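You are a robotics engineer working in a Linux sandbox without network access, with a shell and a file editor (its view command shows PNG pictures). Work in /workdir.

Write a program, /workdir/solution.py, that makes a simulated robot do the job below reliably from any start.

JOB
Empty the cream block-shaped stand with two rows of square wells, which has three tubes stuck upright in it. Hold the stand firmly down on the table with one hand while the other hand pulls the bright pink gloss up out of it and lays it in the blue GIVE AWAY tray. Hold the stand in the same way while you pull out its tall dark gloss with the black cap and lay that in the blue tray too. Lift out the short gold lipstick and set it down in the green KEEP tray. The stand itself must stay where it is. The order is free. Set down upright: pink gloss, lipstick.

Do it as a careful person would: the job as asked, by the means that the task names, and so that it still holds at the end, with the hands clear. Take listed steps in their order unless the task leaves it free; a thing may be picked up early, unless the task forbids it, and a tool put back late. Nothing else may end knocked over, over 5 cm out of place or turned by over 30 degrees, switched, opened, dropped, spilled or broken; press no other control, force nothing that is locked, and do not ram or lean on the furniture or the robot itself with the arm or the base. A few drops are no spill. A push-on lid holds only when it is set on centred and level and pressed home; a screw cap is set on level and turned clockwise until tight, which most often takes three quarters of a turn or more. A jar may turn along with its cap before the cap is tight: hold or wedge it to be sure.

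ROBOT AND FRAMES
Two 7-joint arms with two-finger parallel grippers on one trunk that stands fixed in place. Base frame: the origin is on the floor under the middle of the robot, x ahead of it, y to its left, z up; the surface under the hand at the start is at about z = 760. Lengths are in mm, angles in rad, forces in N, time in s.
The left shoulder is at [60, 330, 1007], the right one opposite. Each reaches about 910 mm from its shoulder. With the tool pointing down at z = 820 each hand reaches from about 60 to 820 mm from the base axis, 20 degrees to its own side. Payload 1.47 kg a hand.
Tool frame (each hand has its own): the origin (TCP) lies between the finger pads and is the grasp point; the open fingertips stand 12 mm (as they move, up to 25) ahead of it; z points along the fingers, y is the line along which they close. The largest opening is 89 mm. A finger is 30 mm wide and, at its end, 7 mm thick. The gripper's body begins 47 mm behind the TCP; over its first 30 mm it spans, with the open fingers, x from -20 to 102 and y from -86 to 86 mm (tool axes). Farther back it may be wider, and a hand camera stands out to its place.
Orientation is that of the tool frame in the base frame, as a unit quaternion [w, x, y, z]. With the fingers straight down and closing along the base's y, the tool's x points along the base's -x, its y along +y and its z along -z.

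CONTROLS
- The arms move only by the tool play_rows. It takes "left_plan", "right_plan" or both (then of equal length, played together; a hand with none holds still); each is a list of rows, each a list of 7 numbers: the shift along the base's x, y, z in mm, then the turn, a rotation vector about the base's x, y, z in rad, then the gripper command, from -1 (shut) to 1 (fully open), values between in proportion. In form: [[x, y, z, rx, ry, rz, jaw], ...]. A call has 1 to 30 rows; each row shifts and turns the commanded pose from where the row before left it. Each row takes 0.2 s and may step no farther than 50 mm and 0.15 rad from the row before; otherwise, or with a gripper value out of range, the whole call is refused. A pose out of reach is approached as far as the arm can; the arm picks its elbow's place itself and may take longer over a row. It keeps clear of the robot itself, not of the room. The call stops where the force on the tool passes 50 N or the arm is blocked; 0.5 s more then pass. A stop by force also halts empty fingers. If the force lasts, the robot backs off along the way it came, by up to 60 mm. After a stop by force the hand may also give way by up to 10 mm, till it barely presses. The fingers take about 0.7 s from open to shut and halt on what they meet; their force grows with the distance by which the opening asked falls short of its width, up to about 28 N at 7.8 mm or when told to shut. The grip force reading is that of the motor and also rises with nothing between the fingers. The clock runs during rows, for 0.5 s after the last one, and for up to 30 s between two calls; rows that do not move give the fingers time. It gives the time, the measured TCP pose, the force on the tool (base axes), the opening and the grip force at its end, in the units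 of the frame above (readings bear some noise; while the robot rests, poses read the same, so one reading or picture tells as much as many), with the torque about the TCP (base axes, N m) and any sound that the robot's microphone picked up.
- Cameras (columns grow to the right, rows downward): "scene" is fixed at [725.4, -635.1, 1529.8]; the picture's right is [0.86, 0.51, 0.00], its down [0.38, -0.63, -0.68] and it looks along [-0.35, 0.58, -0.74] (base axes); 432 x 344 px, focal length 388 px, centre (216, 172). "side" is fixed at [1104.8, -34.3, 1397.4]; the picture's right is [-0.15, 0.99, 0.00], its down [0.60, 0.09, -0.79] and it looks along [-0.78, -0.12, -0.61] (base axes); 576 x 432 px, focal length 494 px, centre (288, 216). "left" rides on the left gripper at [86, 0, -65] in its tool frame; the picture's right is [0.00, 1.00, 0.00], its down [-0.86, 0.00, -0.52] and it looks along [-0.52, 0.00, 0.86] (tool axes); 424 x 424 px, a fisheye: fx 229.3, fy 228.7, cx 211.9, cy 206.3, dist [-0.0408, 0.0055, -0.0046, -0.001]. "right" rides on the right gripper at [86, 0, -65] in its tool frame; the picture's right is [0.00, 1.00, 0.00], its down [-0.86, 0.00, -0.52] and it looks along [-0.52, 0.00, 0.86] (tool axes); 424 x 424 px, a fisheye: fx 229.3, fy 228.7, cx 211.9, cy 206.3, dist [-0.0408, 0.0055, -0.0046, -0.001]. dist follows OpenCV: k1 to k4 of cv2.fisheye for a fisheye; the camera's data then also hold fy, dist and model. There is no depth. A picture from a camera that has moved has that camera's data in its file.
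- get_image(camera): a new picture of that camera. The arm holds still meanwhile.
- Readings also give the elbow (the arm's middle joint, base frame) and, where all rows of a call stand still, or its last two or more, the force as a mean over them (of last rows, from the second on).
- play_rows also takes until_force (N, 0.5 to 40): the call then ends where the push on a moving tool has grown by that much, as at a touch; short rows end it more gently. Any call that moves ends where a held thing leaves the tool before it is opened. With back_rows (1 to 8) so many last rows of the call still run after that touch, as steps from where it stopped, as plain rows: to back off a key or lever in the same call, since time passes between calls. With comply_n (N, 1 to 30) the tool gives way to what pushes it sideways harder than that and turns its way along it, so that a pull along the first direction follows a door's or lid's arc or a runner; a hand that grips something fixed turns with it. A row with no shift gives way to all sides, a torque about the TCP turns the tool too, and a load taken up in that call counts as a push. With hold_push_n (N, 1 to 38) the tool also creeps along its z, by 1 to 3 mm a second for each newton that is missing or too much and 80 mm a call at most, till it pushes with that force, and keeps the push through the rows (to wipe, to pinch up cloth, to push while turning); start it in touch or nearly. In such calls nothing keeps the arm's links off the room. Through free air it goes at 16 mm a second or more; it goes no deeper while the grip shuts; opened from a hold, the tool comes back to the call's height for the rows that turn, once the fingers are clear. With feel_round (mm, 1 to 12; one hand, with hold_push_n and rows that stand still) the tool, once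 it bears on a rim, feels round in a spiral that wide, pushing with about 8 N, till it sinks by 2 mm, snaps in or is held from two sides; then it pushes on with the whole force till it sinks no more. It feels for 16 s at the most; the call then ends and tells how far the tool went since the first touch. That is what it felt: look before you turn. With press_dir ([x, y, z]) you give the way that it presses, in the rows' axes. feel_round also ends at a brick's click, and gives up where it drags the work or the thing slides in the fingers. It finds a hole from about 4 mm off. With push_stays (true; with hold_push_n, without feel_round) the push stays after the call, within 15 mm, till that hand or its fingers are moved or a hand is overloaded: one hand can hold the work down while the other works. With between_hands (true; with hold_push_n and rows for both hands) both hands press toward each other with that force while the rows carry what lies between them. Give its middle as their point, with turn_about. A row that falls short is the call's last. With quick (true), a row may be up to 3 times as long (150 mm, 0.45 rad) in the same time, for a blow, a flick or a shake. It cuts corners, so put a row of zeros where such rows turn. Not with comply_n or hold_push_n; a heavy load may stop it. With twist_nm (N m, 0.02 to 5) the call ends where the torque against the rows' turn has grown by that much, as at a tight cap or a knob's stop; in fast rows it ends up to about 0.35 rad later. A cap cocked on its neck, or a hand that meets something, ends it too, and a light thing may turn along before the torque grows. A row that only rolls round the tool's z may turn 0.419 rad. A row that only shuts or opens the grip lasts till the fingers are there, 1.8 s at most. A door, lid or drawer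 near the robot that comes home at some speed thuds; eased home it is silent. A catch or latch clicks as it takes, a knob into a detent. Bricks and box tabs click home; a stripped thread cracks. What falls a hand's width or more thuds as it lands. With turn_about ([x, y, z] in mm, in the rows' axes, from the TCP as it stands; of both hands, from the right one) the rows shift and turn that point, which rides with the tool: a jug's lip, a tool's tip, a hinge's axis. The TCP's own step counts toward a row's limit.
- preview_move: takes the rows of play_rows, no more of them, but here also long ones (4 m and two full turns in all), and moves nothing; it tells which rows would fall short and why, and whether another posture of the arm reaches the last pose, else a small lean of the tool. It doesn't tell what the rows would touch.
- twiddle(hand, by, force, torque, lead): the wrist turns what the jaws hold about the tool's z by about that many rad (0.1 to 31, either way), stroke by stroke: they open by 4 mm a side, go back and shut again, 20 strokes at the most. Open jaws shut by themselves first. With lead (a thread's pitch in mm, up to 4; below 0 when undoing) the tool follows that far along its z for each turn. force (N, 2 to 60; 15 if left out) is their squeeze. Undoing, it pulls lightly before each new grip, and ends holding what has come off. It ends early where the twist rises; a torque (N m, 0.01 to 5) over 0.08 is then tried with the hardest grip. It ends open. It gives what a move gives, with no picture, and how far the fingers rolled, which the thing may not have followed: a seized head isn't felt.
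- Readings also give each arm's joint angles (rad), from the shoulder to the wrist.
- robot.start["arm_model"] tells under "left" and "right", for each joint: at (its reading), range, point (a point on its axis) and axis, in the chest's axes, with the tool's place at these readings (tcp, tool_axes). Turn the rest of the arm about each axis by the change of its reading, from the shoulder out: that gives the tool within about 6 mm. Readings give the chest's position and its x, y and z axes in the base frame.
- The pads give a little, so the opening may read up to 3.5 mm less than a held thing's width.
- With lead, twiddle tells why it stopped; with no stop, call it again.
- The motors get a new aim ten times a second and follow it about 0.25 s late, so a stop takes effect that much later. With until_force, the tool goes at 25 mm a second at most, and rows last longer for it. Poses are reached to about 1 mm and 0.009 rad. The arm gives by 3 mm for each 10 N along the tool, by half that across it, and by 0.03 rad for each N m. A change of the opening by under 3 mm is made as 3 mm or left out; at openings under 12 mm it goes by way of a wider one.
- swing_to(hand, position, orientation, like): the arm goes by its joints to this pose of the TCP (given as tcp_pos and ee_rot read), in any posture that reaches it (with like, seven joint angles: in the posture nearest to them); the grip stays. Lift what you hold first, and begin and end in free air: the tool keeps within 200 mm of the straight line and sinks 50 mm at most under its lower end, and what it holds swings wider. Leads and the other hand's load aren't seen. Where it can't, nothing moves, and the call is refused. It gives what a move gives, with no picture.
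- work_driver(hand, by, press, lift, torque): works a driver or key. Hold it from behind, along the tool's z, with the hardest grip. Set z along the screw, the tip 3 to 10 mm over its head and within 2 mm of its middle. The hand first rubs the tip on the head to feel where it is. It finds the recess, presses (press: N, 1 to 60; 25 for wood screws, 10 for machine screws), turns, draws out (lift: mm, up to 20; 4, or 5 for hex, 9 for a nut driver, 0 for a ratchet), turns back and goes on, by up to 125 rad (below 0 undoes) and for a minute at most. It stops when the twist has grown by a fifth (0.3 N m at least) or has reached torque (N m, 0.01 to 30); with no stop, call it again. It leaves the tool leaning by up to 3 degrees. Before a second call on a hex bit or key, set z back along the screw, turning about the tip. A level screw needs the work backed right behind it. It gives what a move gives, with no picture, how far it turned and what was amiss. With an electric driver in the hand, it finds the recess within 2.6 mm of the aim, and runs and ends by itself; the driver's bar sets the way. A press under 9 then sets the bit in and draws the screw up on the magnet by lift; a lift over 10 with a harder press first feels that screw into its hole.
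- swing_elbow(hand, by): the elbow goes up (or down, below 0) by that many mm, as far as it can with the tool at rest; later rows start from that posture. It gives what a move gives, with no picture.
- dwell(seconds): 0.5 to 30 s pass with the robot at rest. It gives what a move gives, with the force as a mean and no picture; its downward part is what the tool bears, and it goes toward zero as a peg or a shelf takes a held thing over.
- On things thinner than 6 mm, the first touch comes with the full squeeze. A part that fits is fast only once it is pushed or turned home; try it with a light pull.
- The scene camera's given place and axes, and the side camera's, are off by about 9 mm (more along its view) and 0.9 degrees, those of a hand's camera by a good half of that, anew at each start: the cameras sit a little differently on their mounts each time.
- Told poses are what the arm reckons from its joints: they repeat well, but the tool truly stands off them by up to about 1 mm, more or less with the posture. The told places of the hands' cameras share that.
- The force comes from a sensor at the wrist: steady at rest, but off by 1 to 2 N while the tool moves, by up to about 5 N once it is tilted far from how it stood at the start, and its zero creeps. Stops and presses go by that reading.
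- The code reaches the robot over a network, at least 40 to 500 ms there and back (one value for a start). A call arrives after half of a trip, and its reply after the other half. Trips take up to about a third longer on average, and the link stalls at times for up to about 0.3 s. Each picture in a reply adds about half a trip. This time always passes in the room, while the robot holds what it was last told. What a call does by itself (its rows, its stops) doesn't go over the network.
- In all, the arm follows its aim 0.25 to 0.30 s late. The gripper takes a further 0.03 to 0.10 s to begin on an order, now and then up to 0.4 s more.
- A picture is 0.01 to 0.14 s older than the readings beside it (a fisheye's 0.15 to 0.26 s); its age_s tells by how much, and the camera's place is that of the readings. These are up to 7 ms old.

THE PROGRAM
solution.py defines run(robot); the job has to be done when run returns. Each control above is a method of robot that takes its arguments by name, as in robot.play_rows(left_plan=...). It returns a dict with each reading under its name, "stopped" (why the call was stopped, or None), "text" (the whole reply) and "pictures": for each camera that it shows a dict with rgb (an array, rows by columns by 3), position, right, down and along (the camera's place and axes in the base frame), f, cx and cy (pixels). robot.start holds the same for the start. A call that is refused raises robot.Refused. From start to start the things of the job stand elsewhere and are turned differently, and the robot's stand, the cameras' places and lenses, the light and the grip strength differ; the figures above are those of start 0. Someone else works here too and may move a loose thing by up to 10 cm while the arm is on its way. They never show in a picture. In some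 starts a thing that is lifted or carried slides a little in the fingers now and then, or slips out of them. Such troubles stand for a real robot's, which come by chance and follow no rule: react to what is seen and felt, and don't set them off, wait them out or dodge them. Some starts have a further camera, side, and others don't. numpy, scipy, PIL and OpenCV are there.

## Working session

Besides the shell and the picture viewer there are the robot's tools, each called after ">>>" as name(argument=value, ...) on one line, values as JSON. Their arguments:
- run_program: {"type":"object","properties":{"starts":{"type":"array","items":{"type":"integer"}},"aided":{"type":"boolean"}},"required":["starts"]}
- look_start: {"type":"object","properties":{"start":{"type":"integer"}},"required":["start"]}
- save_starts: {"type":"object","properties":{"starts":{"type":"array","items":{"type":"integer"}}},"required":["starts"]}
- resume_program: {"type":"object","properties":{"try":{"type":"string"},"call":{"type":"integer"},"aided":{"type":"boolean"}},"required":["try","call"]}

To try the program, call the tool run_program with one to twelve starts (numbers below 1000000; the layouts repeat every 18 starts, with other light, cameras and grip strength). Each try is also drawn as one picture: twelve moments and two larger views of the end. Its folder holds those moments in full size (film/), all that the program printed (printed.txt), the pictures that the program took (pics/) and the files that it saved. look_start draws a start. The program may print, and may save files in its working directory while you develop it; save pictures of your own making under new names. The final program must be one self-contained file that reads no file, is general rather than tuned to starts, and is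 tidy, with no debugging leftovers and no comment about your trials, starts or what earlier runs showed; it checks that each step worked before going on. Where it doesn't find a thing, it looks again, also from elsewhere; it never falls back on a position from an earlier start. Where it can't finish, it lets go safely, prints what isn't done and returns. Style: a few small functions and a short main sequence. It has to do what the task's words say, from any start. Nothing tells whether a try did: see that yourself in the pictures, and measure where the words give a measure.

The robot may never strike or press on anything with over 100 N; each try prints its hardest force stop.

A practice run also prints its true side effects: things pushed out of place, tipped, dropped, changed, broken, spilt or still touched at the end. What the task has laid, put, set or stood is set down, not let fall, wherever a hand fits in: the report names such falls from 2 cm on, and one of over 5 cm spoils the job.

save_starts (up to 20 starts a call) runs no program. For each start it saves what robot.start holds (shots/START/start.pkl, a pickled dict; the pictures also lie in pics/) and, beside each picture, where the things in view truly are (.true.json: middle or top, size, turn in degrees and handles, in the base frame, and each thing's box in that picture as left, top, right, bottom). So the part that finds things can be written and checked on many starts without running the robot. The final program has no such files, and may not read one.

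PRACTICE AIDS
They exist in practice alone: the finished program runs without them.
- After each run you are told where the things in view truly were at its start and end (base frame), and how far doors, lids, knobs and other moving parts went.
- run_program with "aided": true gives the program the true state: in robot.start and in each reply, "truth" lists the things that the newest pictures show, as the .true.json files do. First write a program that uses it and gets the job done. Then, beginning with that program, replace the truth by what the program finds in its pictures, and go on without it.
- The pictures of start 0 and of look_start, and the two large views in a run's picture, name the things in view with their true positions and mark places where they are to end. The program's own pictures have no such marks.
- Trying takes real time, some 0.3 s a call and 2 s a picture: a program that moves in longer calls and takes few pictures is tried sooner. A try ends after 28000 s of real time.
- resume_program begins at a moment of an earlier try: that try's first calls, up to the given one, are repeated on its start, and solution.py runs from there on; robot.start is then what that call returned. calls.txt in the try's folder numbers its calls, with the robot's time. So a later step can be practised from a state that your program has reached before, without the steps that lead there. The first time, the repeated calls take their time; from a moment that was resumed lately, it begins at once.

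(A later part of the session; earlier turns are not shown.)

>>> run_program(starts=[100,101,102,103,104,105,106,107,108])

```text
start 100: the program ran to its end; ended at 395 s after 172 calls; force stops 0; side effects: none; picture: runs/024_start100/film.png
truly, at the start (base frame, mm): lipstick stand middle [520.0, -76.0, 778.0], turned 100.0 degrees; fuchsia lip gloss middle [494.0, -10.0, 794.0], turned 145.0 degrees; give away tray top [398.0, -223.0, 764.0], turned -91.0 degrees; berry lip gloss middle [519.0, -147.0, 796.0], turned 70.0 degrees; keep tray top [665.0, -120.0, 764.0], turned -90.0 degrees; fuchsia lip gloss wand middle [494.0, -10.0, 812.0], turned 145.0 degrees; berry lip gloss wand middle [519.0, -147.0, 815.0], turned 70.0 degrees; scarlet lipstick cap middle [546.0, -142.0, 817.0], turned 80.0 degrees; give away tray middle [398.0, -223.0, 774.0], turned -91.0 degrees
truly, at the end (base frame, mm): lipstick stand middle [521.0, -77.0, 778.0], turned 100.0 degrees; fuchsia lip gloss middle [398.0, -178.0, 794.0], turned 175.0 degrees; give away tray top [398.0, -223.0, 764.0], turned -91.0 degrees; berry lip gloss middle [394.0, -263.0, 796.0], turned 101.0 degrees; scarlet lipstick middle [662.0, -119.0, 779.0], turned 80.0 degrees; keep tray top [665.0, -120.0, 764.0], turned -90.0 degrees; berry lip gloss wand middle [394.0, -263.0, 815.0], turned 101.0 degrees; fuchsia lip gloss wand middle [398.0, -178.0, 812.0], turned 175.0 degrees; give away tray middle [398.0, -223.0, 774.0], turned -91.0 degrees
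Done: the gold lipstick stands in the green tray.
Done: the dark gloss stands in the blue tray.
Done: the pink gloss stands in the blue tray.

start 101: the program ran to its end; ended at 389 s after 175 calls; force stops 0; side effects: none; picture: runs/024_start101/film.png
truly, at the start (base frame, mm): lipstick stand middle [531.0, 309.0, 778.0], turned 31.0 degrees; fuchsia lip gloss middle [584.0, 357.0, 794.0], turned 76.0 degrees; give away tray top [424.0, -236.0, 764.0], turned 44.0 degrees; berry lip gloss middle [464.0, 285.0, 796.0], turned 1.0 degrees; keep tray top [598.0, -5.0, 764.0], turned -139.0 degrees; berry lip gloss wand middle [464.0, 285.0, 815.0], turned 1.0 degrees; scarlet lipstick cap middle [478.0, 261.0, 817.0], turned 11.0 degrees; fuchsia lip gloss wand middle [584.0, 357.0, 812.0], turned 76.0 degrees; give away tray middle [424.0, -236.0, 774.0], turned 44.0 degrees; keep tray middle [598.0, -5.0, 774.0], turned -139.0 degrees
truly, at the end (base frame, mm): lipstick stand middle [532.0, 309.0, 778.0], turned 31.0 degrees; fuchsia lip gloss middle [393.0, -263.0, 794.0], turned 106.0 degrees; give away tray top [424.0, -236.0, 764.0], turned 44.0 degrees; berry lip gloss middle [453.0, -204.0, 796.0], turned -29.0 degrees; scarlet lipstick middle [597.0, 0.0, 779.0], turned 11.0 degrees; keep tray top [598.0, -5.0, 764.0], turned -139.0 degrees; fuchsia lip gloss wand middle [393.0, -263.0, 812.0], turned 106.0 degrees; berry lip gloss wand middle [453.0, -204.0, 815.0], turned -29.0 degrees; give away tray middle [424.0, -236.0, 774.0], turned 44.0 degrees; glass of water middle [650.0, -550.0, 806.0], turned -90.0 degrees
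Done: the gold lipstick stands in the green tray.
Done: the dark gloss stands in the blue tray.
Done: the pink gloss stands in the blue tray.

start 102: the program ran to its end; ended at 372 s after 169 calls; force stops 0; side effects: none; picture: runs/024_start102/film.png
truly, at the start (base frame, mm): lipstick stand middle [416.0, 220.0, 778.0], turned 8.0 degrees; fuchsia lip gloss middle [483.0, 244.0, 794.0], turned 53.0 degrees; give away tray top [507.0, -238.0, 764.0], turned -16.0 degrees; berry lip gloss middle [345.0, 224.0, 796.0], turned -22.0 degrees; keep tray top [615.0, -20.0, 764.0], turned -90.0 degrees; berry lip gloss wand middle [345.0, 224.0, 815.0], turned -22.0 degrees; fuchsia lip gloss wand middle [483.0, 244.0, 812.0], turned 53.0 degrees; scarlet lipstick cap middle [349.0, 196.0, 817.0], turned -12.0 degrees; give away tray middle [507.0, -238.0, 774.0], turned -16.0 degrees; nude lip gloss middle [629.0, -165.0, 767.0], turned -174.0 degrees; peach mini lip gloss middle [690.0, 163.0, 767.0], turned -39.0 degrees; keep tray middle [615.0, -20.0, 774.0], turned -90.0 degrees
truly, at the end (base frame, mm): lipstick stand middle [416.0, 219.0, 778.0], turned 8.0 degrees; fuchsia lip gloss middle [466.0, -228.0, 794.0], turned 53.0 degrees; give away tray top [507.0, -238.0, 764.0], turned -16.0 degrees; berry lip gloss middle [545.0, -248.0, 796.0], turned -52.0 degrees; scarlet lipstick middle [615.0, -20.0, 779.0], turned -12.0 degrees; keep tray top [615.0, -20.0, 764.0], turned -90.0 degrees; fuchsia lip gloss wand middle [466.0, -228.0, 812.0], turned 53.0 degrees; berry lip gloss wand middle [545.0, -248.0, 815.0], turned -52.0 degrees; give away tray middle [507.0, -238.0, 774.0], turned -16.0 degrees; glass of water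 middle [600.0, -550.0, 806.0], turned -90.0 degrees
Done: the gold lipstick stands in the green tray.
Done: the dark gloss stands in the blue tray.
Done: the pink gloss stands in the blue tray.

start 103: the program ran to its end; ended at 336 s after 169 calls; force stops 0; side effects: none; picture: runs/024_start103/film.png
truly, at the start (base frame, mm): lipstick stand middle [408.0, -133.0, 778.0], turned -84.0 degrees; fuchsia lip gloss middle [429.0, -201.0, 794.0], turned -39.0 degrees; give away tray top [491.0, -322.0, 764.0], turned 87.0 degrees; berry lip gloss middle [415.0, -62.0, 796.0], turned -114.0 degrees; keep tray top [615.0, -70.0, 764.0], turned -90.0 degrees; berry lip gloss wand middle [415.0, -62.0, 815.0], turned -114.0 degrees; scarlet lipstick cap middle [387.0, -65.0, 817.0], turned -104.0 degrees; fuchsia lip gloss wand middle [429.0, -201.0, 812.0], turned -39.0 degrees; give away tray middle [491.0, -322.0, 774.0], turned 87.0 degrees; keep tray middle [615.0, -70.0, 774.0], turned -90.0 degrees
truly, at the end (base frame, mm): lipstick stand middle [407.0, -134.0, 778.0], turned -84.0 degrees; fuchsia lip gloss middle [492.0, -280.0, 794.0], turned -39.0 degrees; give away tray top [491.0, -322.0, 764.0], turned 87.0 degrees; berry lip gloss middle [486.0, -366.0, 796.0], turned -108.0 degrees; scarlet lipstick middle [615.0, -70.0, 779.0], turned -134.0 degrees; keep tray top [615.0, -70.0, 764.0], turned -90.0 degrees; berry lip gloss wand middle [486.0, -366.0, 815.0], turned -108.0 degrees; fuchsia lip gloss wand middle [492.0, -280.0, 812.0], turned -39.0 degrees; give away tray middle [491.0, -322.0, 774.0], turned 87.0 degrees; glass of water middle [600.0, -600.0, 806.0], turned -90.0 degrees
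Done: the gold lipstick stands in the green tray.
Done: the dark gloss stands in the blue tray.
Done: the pink gloss stands in the blue tray.

start 104: the program ran to its end; ended at 393 s after 172 calls; force stops 0; side effects: none; picture: runs/024_start104/film.png
truly, at the start (base frame, mm): lipstick stand middle [680.0, 107.0, 778.0], turned -60.0 degrees; fuchsia lip gloss middle [728.0, 54.0, 794.0], turned -15.0 degrees; give away tray top [549.0, -149.0, 764.0], turned -68.0 degrees; berry lip gloss middle [657.0, 174.0, 796.0], turned -90.0 degrees; keep tray top [715.0, -120.0, 764.0], turned -90.0 degrees; scarlet lipstick cap middle [633.0, 160.0, 817.0], turned -80.0 degrees; berry lip gloss wand middle [657.0, 174.0, 815.0], turned -90.0 degrees; give away tray middle [549.0, -149.0, 774.0], turned -68.0 degrees; fuchsia lip gloss wand middle [728.0, 54.0, 812.0], turned -15.0 degrees
truly, at the end (base frame, mm): lipstick stand middle [680.0, 106.0, 778.0], turned -60.0 degrees; fuchsia lip gloss middle [565.0, -191.0, 794.0], turned -15.0 degrees; give away tray top [549.0, -149.0, 764.0], turned -68.0 degrees; berry lip gloss middle [530.0, -114.0, 796.0], turned -149.0 degrees; scarlet lipstick middle [714.0, -119.0, 779.0], turned -80.0 degrees; keep tray top [715.0, -120.0, 764.0], turned -90.0 degrees; fuchsia lip gloss wand middle [565.0, -191.0, 812.0], turned -15.0 degrees; berry lip gloss wand middle [530.0, -114.0, 815.0], turned -149.0 degrees
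Done: the gold lipstick stands in the green tray.
Done: the dark gloss stands in the blue tray.
Done: the pink gloss stands in the blue tray.

start 105: the program ran to its end; ended at 375 s after 169 calls; force stops 0; side effects: none; picture: runs/024_start105/film.png
truly, at the start (base frame, mm): lipstick stand middle [491.0, -8.0, 778.0], turned 163.0 degrees; fuchsia lip gloss middle [420.0, -1.0, 794.0], turned -152.0 degrees; give away tray top [416.0, -226.0, 764.0], turned -105.0 degrees; berry lip gloss middle [554.0, -42.0, 796.0], turned 133.0 degrees; keep tray top [665.0, -70.0, 764.0], turned -90.0 degrees; fuchsia lip gloss wand middle [420.0, -1.0, 812.0], turned -152.0 degrees; give away tray middle [416.0, -226.0, 774.0], turned -105.0 degrees; berry lip gloss wand middle [554.0, -42.0, 815.0], turned 133.0 degrees; scarlet lipstick cap middle [562.0, -15.0, 817.0], turned 143.0 degrees; nude lip gloss middle [679.0, -215.0, 767.0], turned -174.0 degrees; nude lip gloss wand middle [681.0, -234.0, 767.0], turned -174.0 degrees
truly, at the end (base frame, mm): lipstick stand middle [492.0, -7.0, 778.0], turned 163.0 degrees; fuchsia lip gloss middle [406.0, -264.0, 794.0], turned 148.0 degrees; give away tray top [416.0, -226.0, 764.0], turned -105.0 degrees; berry lip gloss middle [427.0, -183.0, 796.0], turned 134.0 degrees; scarlet lipstick middle [666.0, -67.0, 779.0], turned 143.0 degrees; keep tray top [665.0, -70.0, 764.0], turned -90.0 degrees; fuchsia lip gloss wand middle [406.0, -264.0, 812.0], turned 148.0 degrees; berry lip gloss wand middle [427.0, -183.0, 815.0], turned 134.0 degrees; give away tray middle [416.0, -226.0, 774.0], turned -105.0 degrees
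Done: the gold lipstick stands in the green tray.
Done: the dark gloss stands in the blue tray.
Done: the pink gloss stands in the blue tray.

start 106: the program ran to its end; ended at 364 s after 171 calls; force stops 0; side effects: none; picture: runs/024_start106/film.png
truly, at the start (base frame, mm): lipstick stand middle [484.0, 149.0, 778.0], turned -129.0 degrees; fuchsia lip gloss middle [451.0, 86.0, 794.0], turned -84.0 degrees; give away tray top [422.0, -136.0, 764.0], turned 107.0 degrees; berry lip gloss middle [539.0, 195.0, 796.0], turned -159.0 degrees; keep tray top [665.0, -70.0, 764.0], turned -90.0 degrees; berry lip gloss wand middle [539.0, 195.0, 815.0], turned -159.0 degrees; scarlet lipstick cap middle [517.0, 212.0, 817.0], turned -149.0 degrees; fuchsia lip gloss wand middle [451.0, 86.0, 812.0], turned -84.0 degrees; give away tray middle [422.0, -136.0, 774.0], turned 107.0 degrees
truly, at the end (base frame, mm): lipstick stand middle [485.0, 148.0, 778.0], turned -129.0 degrees; fuchsia lip gloss middle [433.0, -174.0, 794.0], turned -84.0 degrees; give away tray top [422.0, -136.0, 764.0], turned 107.0 degrees; berry lip gloss middle [407.0, -94.0, 796.0], turned -159.0 degrees; scarlet lipstick middle [667.0, -68.0, 779.0], turned -149.0 degrees; keep tray top [665.0, -70.0, 764.0], turned -90.0 degrees; fuchsia lip gloss wand middle [433.0, -174.0, 812.0], turned -84.0 degrees; berry lip gloss wand middle [407.0, -94.0, 815.0], turned -159.0 degrees; give away tray middle [422.0, -136.0, 774.0], turned 107.0 degrees
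Done: the gold lipstick stands in the green tray.
Done: the dark gloss stands in the blue tray.
Done: the pink gloss stands in the blue tray.

start 107: the program ran to its end; ended at 361 s after 169 calls; force stops 0; side effects: none; picture: runs/024_start107/film.png
truly, at the start (base frame, mm): lipstick stand middle [400.0, 22.0, 778.0], turned -125.0 degrees; fuchsia lip gloss middle [371.0, -43.0, 794.0], turned -80.0 degrees; give away tray top [386.0, -296.0, 764.0], turned -116.0 degrees; berry lip gloss middle [452.0, 71.0, 796.0], turned -155.0 degrees; keep tray top [615.0, -120.0, 764.0], turned -90.0 degrees; berry lip gloss wand middle [452.0, 71.0, 815.0], turned -155.0 degrees; scarlet lipstick cap middle [429.0, 87.0, 817.0], turned -145.0 degrees; fuchsia lip gloss wand middle [371.0, -43.0, 812.0], turned -80.0 degrees; peach mini lip gloss middle [690.0, 63.0, 767.0], turned -39.0 degrees; pink mini lip gloss middle [701.0, 53.0, 766.0], turned -39.0 degrees; peach mini lip gloss wand middle [700.0, 75.0, 767.0], turned -39.0 degrees; pink mini lip gloss wand middle [709.0, 63.0, 766.0], turned -39.0 degrees; dusty rose lip gloss middle [719.0, 53.0, 767.0], turned -40.0 degrees; plum lip gloss middle [727.0, 38.0, 767.0], turned -40.0 degrees; give away tray middle [386.0, -296.0, 774.0], turned -116.0 degrees; keep tray middle [615.0, -120.0, 774.0], turned -90.0 degrees
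truly, at the end (base frame, mm): lipstick stand middle [401.0, 21.0, 778.0], turned -125.0 degrees; fuchsia lip gloss middle [405.0, -254.0, 794.0], turned -80.0 degrees; give away tray top [386.0, -296.0, 764.0], turned -116.0 degrees; berry lip gloss middle [368.0, -331.0, 796.0], turned -155.0 degrees; scarlet lipstick middle [615.0, -119.0, 779.0], turned -145.0 degrees; keep tray top [615.0, -120.0, 764.0], turned -90.0 degrees; berry lip gloss wand middle [368.0, -331.0, 815.0], turned -155.0 degrees; fuchsia lip gloss wand middle [405.0, -254.0, 812.0], turned -80.0 degrees; give away tray middle [386.0, -296.0, 774.0], turned -116.0 degrees
Done: the gold lipstick stands in the green tray.
Done: the dark gloss stands in the blue tray.
Done: the pink gloss stands in the blue tray.

start 108: the program ran to its end; ended at 386 s after 169 calls; force stops 0; side effects: none; picture: runs/024_start108/film.png
truly, at the start (base frame, mm): lipstick stand middle [388.0, -16.0, 778.0], turned -73.0 degrees; fuchsia lip gloss middle [422.0, -79.0, 794.0], turned -28.0 degrees; give away tray top [443.0, -289.0, 764.0], turned -36.0 degrees; berry lip gloss middle [381.0, 55.0, 796.0], turned -103.0 degrees; scarlet lipstick middle [354.0, 47.0, 779.0], turned -93.0 degrees; keep tray top [665.0, -120.0, 764.0], turned -90.0 degrees; berry lip gloss wand middle [381.0, 55.0, 815.0], turned -103.0 degrees; scarlet lipstick cap middle [354.0, 47.0, 817.0], turned -93.0 degrees; fuchsia lip gloss wand middle [422.0, -79.0, 812.0], turned -28.0 degrees; give away tray middle [443.0, -289.0, 774.0], turned -36.0 degrees; nude lip gloss middle [679.0, -265.0, 767.0], turned -174.0 degrees; nude lip gloss wand middle [681.0, -284.0, 767.0], turned -174.0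 degrees
truly, at the end (base frame, mm): lipstick stand middle [389.0, -16.0, 778.0], turned -73.0 degrees; fuchsia lip gloss middle [408.0, -264.0, 794.0], turned -28.0 degrees; give away tray top [443.0, -289.0, 764.0], turned -36.0 degrees; berry lip gloss middle [476.0, -313.0, 796.0], turned -104.0 degrees; scarlet lipstick middle [666.0, -119.0, 779.0], turned -153.0 degrees; keep tray top [665.0, -120.0, 764.0], turned -90.0 degrees; berry lip gloss wand middle [476.0, -313.0, 815.0], turned -104.0 degrees; fuchsia lip gloss wand middle [408.0, -264.0, 812.0], turned -28.0 degrees; give away tray middle [443.0, -289.0, 774.0], turned -36.0 degrees
Done: the gold lipstick stands in the green tray.
Done: the dark gloss stands in the blue tray.
Done: the pink gloss stands in the blue tray.
```

>>> run_program(starts=[109,110,111,112,113,114,115,116,117])

```text
start 109: the program ran to its end; ended at 343 s after 170 calls; force stops 0; side effects: none; picture: runs/025_start109/film.png
truly, at the start (base frame, mm): lipstick stand middle [436.0, -15.0, 778.0], turned -103.0 degrees; fuchsia lip gloss middle [434.0, -86.0, 794.0], turned -58.0 degrees; give away tray top [447.0, -281.0, 764.0], turned -132.0 degrees; berry lip gloss middle [465.0, 50.0, 796.0], turned -133.0 degrees; scarlet lipstick middle [438.0, 56.0, 779.0], turned -123.0 degrees; keep tray top [665.0, -70.0, 764.0], turned -90.0 degrees; berry lip gloss wand middle [465.0, 50.0, 815.0], turned -133.0 degrees; scarlet lipstick cap middle [438.0, 56.0, 817.0], turned -123.0 degrees; give away tray middle [447.0, -281.0, 774.0], turned -132.0 degrees; fuchsia lip gloss wand middle [434.0, -86.0, 812.0], turned -58.0 degrees; nude lip gloss wand middle [681.0, -234.0, 767.0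], turned -174.0 degrees; nude lip gloss middle [679.0, -215.0, 767.0], turned -174.0 degrees; clear lip gloss wand middle [753.0, -221.0, 767.0], turned 176.0 degrees; coral lip gloss middle [767.0, -233.0, 767.0], turned -4.0 degrees; clear lip gloss middle [754.0, -202.0, 767.0], turned 176.0 degrees; coral lip gloss wand middle [769.0, -214.0, 767.0], turned -4.0 degrees
truly, at the end (base frame, mm): lipstick stand middle [437.0, -15.0, 778.0], turned -103.0 degrees; fuchsia lip gloss middle [476.0, -249.0, 794.0], turned -58.0 degrees; give away tray top [447.0, -281.0, 764.0], turned -132.0 degrees; berry lip gloss middle [422.0, -311.0, 796.0], turned -133.0 degrees; scarlet lipstick middle [666.0, -68.0, 779.0], turned -123.0 degrees; keep tray top [665.0, -70.0, 764.0], turned -90.0 degrees; berry lip gloss wand middle [422.0, -311.0, 815.0], turned -133.0 degrees; fuchsia lip gloss wand middle [476.0, -249.0, 812.0], turned -58.0 degrees; give away tray middle [447.0, -281.0, 774.0], turned -132.0 degrees
Done: the gold lipstick stands in the green tray.
Done: the dark gloss stands in the blue tray.
Done: the pink gloss stands in the blue tray.

start 110: the program ran to its end; ended at 337 s after 169 calls; force stops 0; side effects: none; picture: runs/025_start110/film.png
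truly, at the start (base frame, mm): lipstick stand middle [565.0, -148.0, 778.0], turned -119.0 degrees; fuchsia lip gloss middle [543.0, -216.0, 794.0], turned -74.0 degrees; give away tray top [471.0, -380.0, 764.0], turned -79.0 degrees; berry lip gloss middle [611.0, -94.0, 796.0], turned -149.0 degrees; scarlet lipstick middle [587.0, -80.0, 779.0], turned -139.0 degrees; keep tray top [715.0, -70.0, 764.0], turned -90.0 degrees; scarlet lipstick cap middle [587.0, -80.0, 817.0], turned -139.0 degrees; berry lip gloss wand middle [611.0, -94.0, 815.0], turned -149.0 degrees; fuchsia lip gloss wand middle [543.0, -216.0, 812.0], turned -74.0 degrees; give away tray middle [471.0, -380.0, 774.0], turned -79.0 degrees; keep tray middle [715.0, -70.0, 774.0], turned -90.0 degrees; peach mini lip gloss middle [790.0, 113.0, 767.0], turned -39.0 degrees; pink mini lip gloss middle [801.0, 103.0, 766.0], turned -39.0 degrees; peach mini lip gloss wand middle [800.0, 125.0, 767.0], turned -39.0 degrees; dusty rose lip gloss middle [819.0, 103.0, 767.0], turned -40.0 degrees
truly, at the end (base frame, mm): lipstick stand middle [565.0, -148.0, 778.0], turned -119.0 degrees; fuchsia lip gloss middle [461.0, -336.0, 794.0], turned -105.0 degrees; give away tray top [471.0, -380.0, 764.0], turned -79.0 degrees; berry lip gloss middle [478.0, -416.0, 796.0], turned -146.0 degrees; scarlet lipstick middle [714.0, -64.0, 779.0], turned -108.0 degrees; keep tray top [715.0, -70.0, 764.0], turned -90.0 degrees; berry lip gloss wand middle [478.0, -416.0, 815.0], turned -146.0 degrees; fuchsia lip gloss wand middle [461.0, -336.0, 812.0], turned -105.0 degrees; give away tray middle [471.0, -380.0, 774.0], turned -79.0 degrees
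Done: the gold lipstick stands in the green tray.
Done: the dark gloss stands in the blue tray.
Done: the pink gloss stands in the blue tray.

start 111: the program ran to its end; ended at 374 s after 169 calls; force stops 0; side effects: none; picture: runs/025_start111/film.png
truly, at the start (base frame, mm): lipstick stand middle [454.0, -116.0, 778.0], turned -14.0 degrees; fuchsia lip gloss middle [525.0, -120.0, 794.0], turned 31.0 degrees; give away tray top [460.0, -289.0, 764.0], turned -164.0 degrees; berry lip gloss middle [390.0, -85.0, 796.0], turned -44.0 degrees; scarlet lipstick middle [383.0, -112.0, 779.0], turned -34.0 degrees; keep tray top [615.0, -70.0, 764.0], turned -90.0 degrees; give away tray middle [460.0, -289.0, 774.0], turned -164.0 degrees; berry lip gloss wand middle [390.0, -85.0, 815.0], turned -44.0 degrees; scarlet lipstick cap middle [383.0, -112.0, 817.0], turned -34.0 degrees; fuchsia lip gloss wand middle [525.0, -120.0, 812.0], turned 31.0 degrees; nude lip gloss wand middle [631.0, -234.0, 767.0], turned -174.0 degrees; nude lip gloss middle [629.0, -215.0, 767.0], turned -174.0 degrees; glass of water middle [600.0, -600.0, 806.0], turned -90.0 degrees; makeup brush middle [660.0, -490.0, 776.0], turned -10.0 degrees; clear lip gloss wand middle [703.0, -221.0, 767.0], turned 176.0 degrees; coral lip gloss middle [717.0, -232.0, 767.0], turned -4.0 degrees
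truly, at the end (base frame, mm): lipstick stand middle [454.0, -117.0, 778.0], turned -14.0 degrees; fuchsia lip gloss middle [420.0, -300.0, 794.0], turned 31.0 degrees; give away tray top [460.0, -289.0, 764.0], turned -164.0 degrees; berry lip gloss middle [502.0, -277.0, 796.0], turned -75.0 degrees; scarlet lipstick middle [615.0, -68.0, 779.0], turned -34.0 degrees; keep tray top [615.0, -70.0, 764.0], turned -90.0 degrees; fuchsia lip gloss wand middle [420.0, -300.0, 812.0], turned 31.0 degrees; berry lip gloss wand middle [502.0, -277.0, 815.0], turned -75.0 degrees; give away tray middle [460.0, -289.0, 774.0], turned -164.0 degrees; glass of water middle [600.0, -600.0, 806.0], turned -90.0 degrees
Done: the gold lipstick stands in the green tray.
Done: the dark gloss stands in the blue tray.
Done: the pink gloss stands in the blue tray.

start 112: the program ran to its end; ended at 373 s after 169 calls; force stops 0; side effects: none; picture: runs/025_start112/film.png
truly, at the start (base frame, mm): lipstick stand middle [525.0, 80.0, 778.0], turned -64.0 degrees; fuchsia lip gloss middle [569.0, 23.0, 794.0], turned -19.0 degrees; give away tray top [495.0, -250.0, 764.0], turned 18.0 degrees; berry lip gloss middle [507.0, 149.0, 796.0], turned -94.0 degrees; keep tray top [665.0, -20.0, 764.0], turned -90.0 degrees; berry lip gloss wand middle [507.0, 149.0, 815.0], turned -94.0 degrees; scarlet lipstick cap middle [481.0, 136.0, 817.0], turned -84.0 degrees; fuchsia lip gloss wand middle [569.0, 23.0, 812.0], turned -19.0 degrees; give away tray middle [495.0, -250.0, 774.0], turned 18.0 degrees; keep tray middle [665.0, -20.0, 774.0], turned -90.0 degrees; nude lip gloss middle [679.0, -165.0, 767.0], turned -174.0 degrees; nude lip gloss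 wand middle [681.0, -184.0, 767.0], turned -174.0 degrees; peach mini lip gloss middle [740.0, 163.0, 767.0], turned -39.0 degrees; pink mini lip gloss middle [751.0, 153.0, 766.0], turned -39.0 degrees; peach mini lip gloss wand middle [750.0, 175.0, 767.0], turned -39.0 degrees; dusty rose lip gloss middle [769.0, 153.0, 767.0], turned -40.0 degrees
truly, at the end (base frame, mm): lipstick stand middle [525.0, 80.0, 778.0], turned -64.0 degrees; fuchsia lip gloss middle [455.0, -262.0, 794.0], turned -18.0 degrees; give away tray top [495.0, -250.0, 764.0], turned 18.0 degrees; berry lip gloss middle [535.0, -237.0, 796.0], turned -153.0 degrees; scarlet lipstick middle [666.0, -16.0, 779.0], turned -84.0 degrees; keep tray top [665.0, -20.0, 764.0], turned -90.0 degrees; fuchsia lip gloss wand middle [455.0, -262.0, 812.0], turned -18.0 degrees; berry lip gloss wand middle [535.0, -237.0, 815.0], turned -153.0 degrees; give away tray middle [495.0, -250.0, 774.0], turned 18.0 degrees; glass of water middle [650.0, -550.0, 806.0], turned -90.0 degrees
Done: the gold lipstick stands in the green tray.
Done: the dark gloss stands in the blue tray.
Done: the pink gloss stands in the blue tray.

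start 113: the program ran to its end; ended at 444 s after 224 calls; force stops 0; side effects: none; picture: runs/025_start113/film.png
truly, at the start (base frame, mm): lipstick stand middle [655.0, 122.0, 778.0], turned 120.0 degrees; fuchsia lip gloss middle [607.0, 175.0, 794.0], turned 165.0 degrees; give away tray top [469.0, -224.0, 764.0], turned -64.0 degrees; berry lip gloss middle [678.0, 54.0, 796.0], turned 90.0 degrees; keep tray top [715.0, -70.0, 764.0], turned -90.0 degrees; fuchsia lip gloss wand middle [607.0, 175.0, 812.0], turned 165.0 degrees; berry lip gloss wand middle [678.0, 54.0, 815.0], turned 90.0 degrees; give away tray middle [469.0, -224.0, 774.0], turned -64.0 degrees; scarlet lipstick cap middle [703.0, 69.0, 817.0], turned 100.0 degrees; keep tray middle [715.0, -70.0, 774.0], turned -90.0 degrees; peach mini lip gloss middle [790.0, 113.0, 767.0], turned -39.0 degrees
truly, at the end (base frame, mm): lipstick stand middle [655.0, 121.0, 778.0], turned 121.0 degrees; fuchsia lip gloss middle [452.0, -188.0, 794.0], turned 135.0 degrees; give away tray top [469.0, -224.0, 764.0], turned -64.0 degrees; berry lip gloss middle [485.0, -263.0, 796.0], turned 91.0 degrees; scarlet lipstick middle [716.0, -67.0, 779.0], turned 101.0 degrees; keep tray top [715.0, -70.0, 764.0], turned -90.0 degrees; berry lip gloss wand middle [485.0, -263.0, 815.0], turned 91.0 degrees; fuchsia lip gloss wand middle [452.0, -188.0, 812.0], turned 135.0 degrees; give away tray middle [469.0, -224.0, 774.0], turned -64.0 degrees
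Done: the gold lipstick stands in the green tray.
Done: the dark gloss stands in the blue tray.
Done: the pink gloss stands in the blue tray.

start 114: the program ran to its end; ended at 404 s after 171 calls; force stops 0; side effects: none; picture: runs/025_start114/film.png
truly, at the start (base frame, mm): lipstick stand middle [614.0, 147.0, 778.0], turned 154.0 degrees; fuchsia lip gloss middle [545.0, 165.0, 794.0], turned -161.0 degrees; give away tray top [493.0, -278.0, 764.0], turned -3.0 degrees; berry lip gloss middle [671.0, 104.0, 796.0], turned 124.0 degrees; scarlet lipstick middle [683.0, 129.0, 779.0], turned 134.0 degrees; keep tray top [715.0, -20.0, 764.0], turned -90.0 degrees; fuchsia lip gloss wand middle [545.0, 165.0, 812.0], turned -161.0 degrees; give away tray middle [493.0, -278.0, 774.0], turned -3.0 degrees; berry lip gloss wand middle [671.0, 104.0, 815.0], turned 124.0 degrees; scarlet lipstick cap middle [683.0, 129.0, 817.0], turned 134.0 degrees; nude lip gloss middle [729.0, -165.0, 767.0], turned -174.0 degrees; nude lip gloss wand middle [731.0, -184.0, 767.0], turned -174.0 degrees
truly, at the end (base frame, mm): lipstick stand middle [615.0, 147.0, 778.0], turned 154.0 degrees; fuchsia lip gloss middle [533.0, -280.0, 794.0], turned 169.0 degrees; give away tray top [493.0, -278.0, 764.0], turned -3.0 degrees; berry lip gloss middle [448.0, -275.0, 796.0], turned 124.0 degrees; scarlet lipstick middle [713.0, -19.0, 779.0], turned -136.0 degrees; keep tray top [715.0, -20.0, 764.0], turned -90.0 degrees; berry lip gloss wand middle [448.0, -275.0, 815.0], turned 124.0 degrees; fuchsia lip gloss wand middle [533.0, -280.0, 812.0], turned 169.0 degrees; give away tray middle [493.0, -278.0, 774.0], turned -3.0 degrees
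Done: the gold lipstick stands in the green tray.
Done: the dark gloss stands in the blue tray.
Done: the pink gloss stands in the blue tray.

start 115: the program ran to its end; ended at 394 s after 175 calls; force stops 0; side effects: none; picture: runs/025_start115/film.png
truly, at the start (base frame, mm): lipstick stand middle [644.0, 176.0, 778.0], turned 115.0 degrees; fuchsia lip gloss middle [601.0, 233.0, 794.0], turned 160.0 degrees; give away tray top [522.0, -215.0, 764.0], turned 79.0 degrees; berry lip gloss middle [661.0, 107.0, 796.0], turned 85.0 degrees; keep tray top [665.0, -70.0, 764.0], turned -90.0 degrees; give away tray middle [522.0, -215.0, 774.0], turned 79.0 degrees; fuchsia lip gloss wand middle [601.0, 233.0, 812.0], turned 160.0 degrees; berry lip gloss wand middle [661.0, 107.0, 815.0], turned 85.0 degrees; keep tray middle [665.0, -70.0, 774.0], turned -90.0 degrees; scarlet lipstick cap middle [687.0, 119.0, 817.0], turned 95.0 degrees; nude lip gloss middle [679.0, -215.0, 767.0], turned -174.0 degrees
truly, at the end (base frame, mm): lipstick stand middle [644.0, 176.0, 778.0], turned 115.0 degrees; fuchsia lip gloss middle [530.0, -171.0, 794.0], turned 130.0 degrees; give away tray top [522.0, -215.0, 764.0], turned 79.0 degrees; berry lip gloss middle [513.0, -254.0, 796.0], turned 86.0 degrees; scarlet lipstick middle [665.0, -69.0, 779.0], turned 65.0 degrees; keep tray top [665.0, -70.0, 764.0], turned -90.0 degrees; berry lip gloss wand middle [513.0, -254.0, 815.0], turned 86.0 degrees; fuchsia lip gloss wand middle [530.0, -171.0, 812.0], turned 130.0 degrees; give away tray middle [522.0, -215.0, 774.0], turned 79.0 degrees
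Done: the gold lipstick stands in the green tray.
Done: the dark gloss stands in the blue tray.
Done: the pink gloss stands in the blue tray.

start 116: the program ran to its end; ended at 395 s after 174 calls; force stops 0; side effects: none; picture: runs/025_start116/film.png
truly, at the start (base frame, mm): lipstick stand middle [400.0, 151.0, 778.0], turned 118.0 degrees; fuchsia lip gloss middle [355.0, 206.0, 794.0], turned 163.0 degrees; give away tray top [459.0, -334.0, 764.0], turned 86.0 degrees; berry lip gloss middle [421.0, 83.0, 796.0], turned 88.0 degrees; scarlet lipstick middle [445.0, 96.0, 779.0], turned 98.0 degrees; keep tray top [551.0, 14.0, 764.0], turned -100.0 degrees; berry lip gloss wand middle [421.0, 83.0, 815.0], turned 88.0 degrees; scarlet lipstick cap middle [445.0, 96.0, 817.0], turned 98.0 degrees; fuchsia lip gloss wand middle [355.0, 206.0, 812.0], turned 163.0 degrees; give away tray middle [459.0, -334.0, 774.0], turned 86.0 degrees; keep tray middle [551.0, 14.0, 774.0], turned -100.0 degrees; nude lip gloss middle [629.0, -215.0, 767.0], turned -174.0 degrees; nude lip gloss wand middle [631.0, -234.0, 767.0], turned -174.0 degrees; peach mini lip gloss middle [690.0, 113.0, 767.0], turned -39.0 degrees; pink mini lip gloss middle [701.0, 103.0, 766.0], turned -39.0 degrees; peach mini lip gloss wand middle [700.0, 125.0, 767.0], turned -39.0 degrees
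truly, at the end (base frame, mm): lipstick stand middle [401.0, 151.0, 778.0], turned 118.0 degrees; fuchsia lip gloss middle [462.0, -290.0, 794.0], turned -122.0 degrees; give away tray top [459.0, -334.0, 764.0], turned 86.0 degrees; berry lip gloss middle [453.0, -372.0, 796.0], turned 91.0 degrees; scarlet lipstick middle [549.0, 22.0, 779.0], turned 98.0 degrees; keep tray top [551.0, 14.0, 764.0], turned -100.0 degrees; berry lip gloss wand middle [453.0, -372.0, 815.0], turned 91.0 degrees; fuchsia lip gloss wand middle [462.0, -290.0, 812.0], turned -122.0 degrees; give away tray middle [459.0, -334.0, 774.0], turned 86.0 degrees; glass of water middle [600.0, -600.0, 806.0], turned -90.0 degrees
Done: the gold lipstick stands in the green tray.
Done: the dark gloss stands in the blue tray.
Done: the pink gloss stands in the blue tray.

start 117: the program ran to its end; ended at 387 s after 171 calls; force stops 0; side effects: none; picture: runs/025_start117/film.png
truly, at the start (base frame, mm): lipstick stand middle [418.0, 226.0, 778.0], turned 66.0 degrees; fuchsia lip gloss middle [433.0, 296.0, 794.0], turned 111.0 degrees; give away tray top [482.0, -308.0, 764.0], turned -43.0 degrees; berry lip gloss middle [377.0, 167.0, 796.0], turned 36.0 degrees; keep tray top [602.0, 17.0, 764.0], turned 112.0 degrees; berry lip gloss wand middle [377.0, 167.0, 815.0], turned 36.0 degrees; scarlet lipstick cap middle [403.0, 156.0, 817.0], turned 46.0 degrees; fuchsia lip gloss wand middle [433.0, 296.0, 812.0], turned 111.0 degrees; give away tray middle [482.0, -308.0, 774.0], turned -43.0 degrees; keep tray middle [602.0, 17.0, 774.0], turned 112.0 degrees; nude lip gloss middle [679.0, -215.0, 767.0], turned -174.0 degrees; nude lip gloss wand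 middle [681.0, -234.0, 767.0], turned -174.0 degrees; clear lip gloss middle [754.0, -202.0, 767.0], turned 176.0 degrees; peach mini lip gloss middle [740.0, 113.0, 767.0], turned -39.0 degrees; clear lip gloss wand middle [753.0, -221.0, 767.0], turned 176.0 degrees; coral lip gloss wand middle [769.0, -214.0, 767.0], turned -4.0 degrees
truly, at the end (base frame, mm): lipstick stand middle [419.0, 225.0, 778.0], turned 66.0 degrees; fuchsia lip gloss middle [511.0, -334.0, 794.0], turned 111.0 degrees; give away tray top [482.0, -308.0, 764.0], turned -43.0 degrees; berry lip gloss middle [450.0, -278.0, 796.0], turned -24.0 degrees; scarlet lipstick middle [599.0, 18.0, 779.0], turned 46.0 degrees; keep tray top [602.0, 17.0, 764.0], turned 112.0 degrees; berry lip gloss wand middle [450.0, -278.0, 815.0], turned -24.0 degrees; fuchsia lip gloss wand middle [511.0, -334.0, 812.0], turned 111.0 degrees; give away tray middle [482.0, -308.0, 774.0], turned -43.0 degrees
Done: the gold lipstick stands in the green tray.
Done: the dark gloss stands in the blue tray.
Done: the pink gloss stands in the blue tray.
```

```bash
cd /workdir; python3 - <<'E'
import glob
from PIL import Image, ImageDraw
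ds=sorted(glob.glob('runs/02[45]_start1*'))
W,H=288,216
S=Image.new('RGB',(6*W,3*H))
for i,d in enumerate(ds):
    im=Image.open(sorted(glob.glob(d+'/film/*.png'))[-1]).convert('RGB'); im.thumbnail((W,H)); ImageDraw.Draw(im).text((3,3),d[-3:],fill='yellow'); S.paste(im,(i%6*W,i//6*H))
S.save('v/ends.png'); print(len(ds))
E
cmp solution.py dev/final_candidate_1.py && echo same; grep -l Setback runs/02[45]_*/printed.txt
```

```text
18
same
```

View /workdir/v/ends.png

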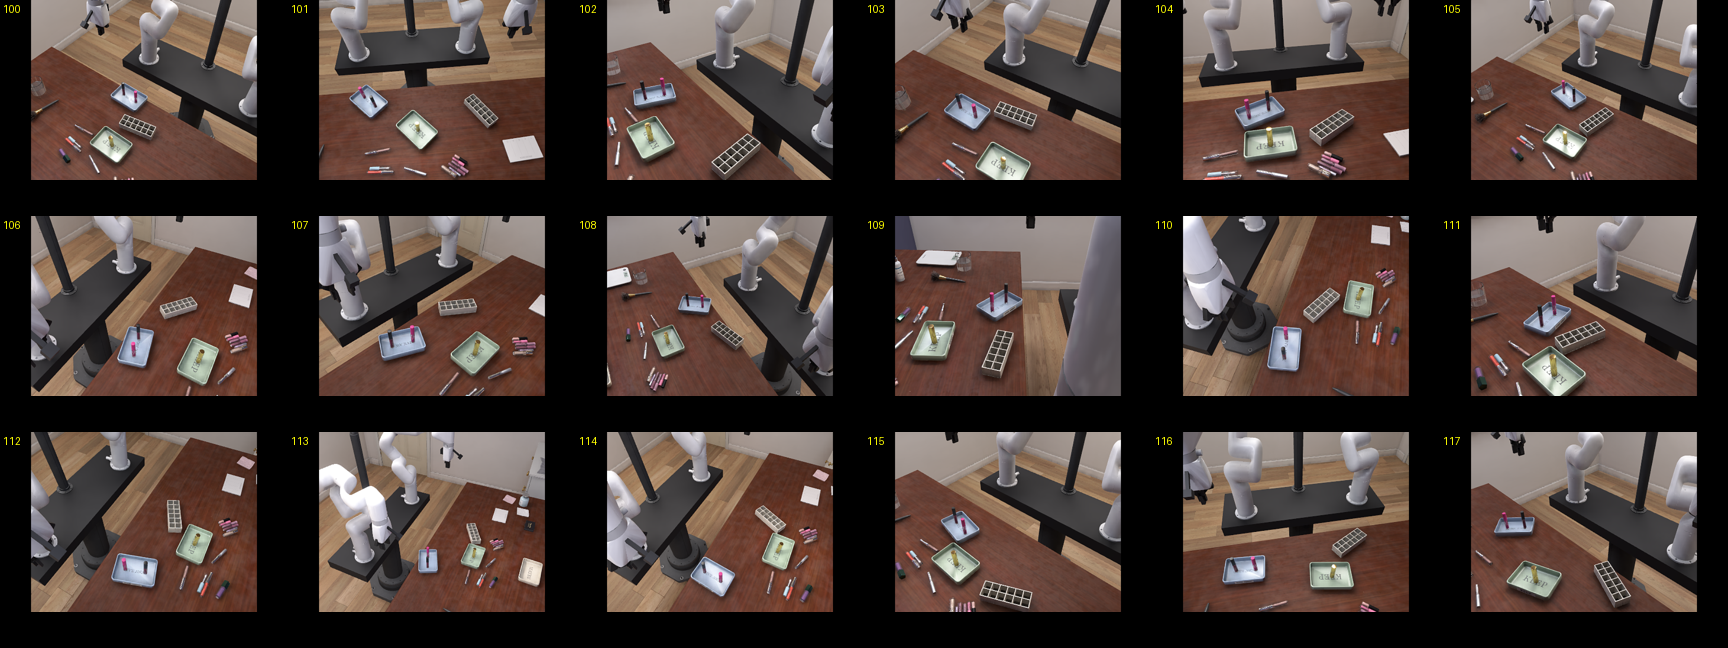

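View /workdir/runs/024_start104/film.png

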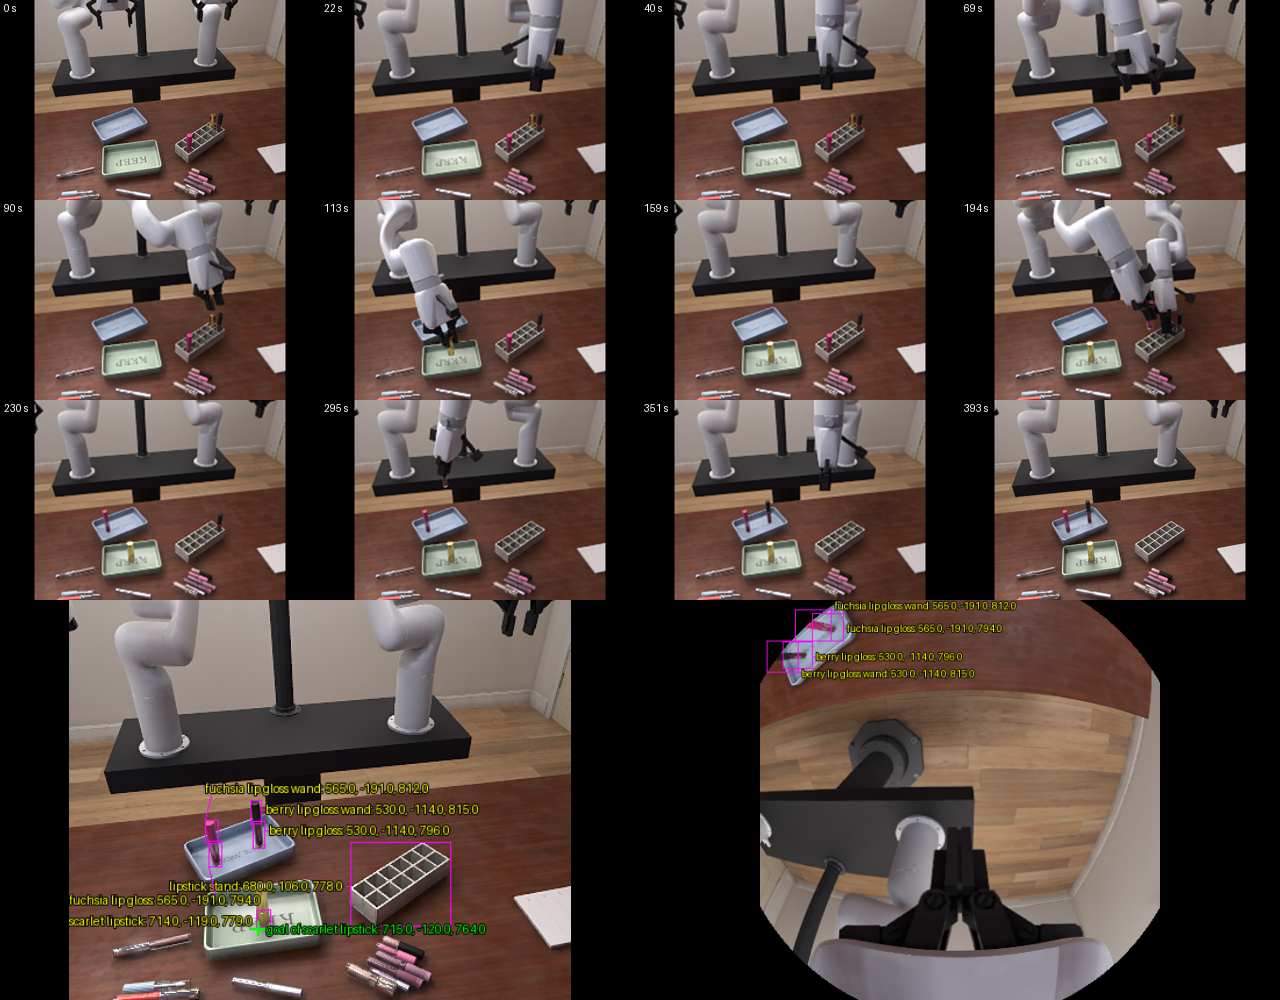

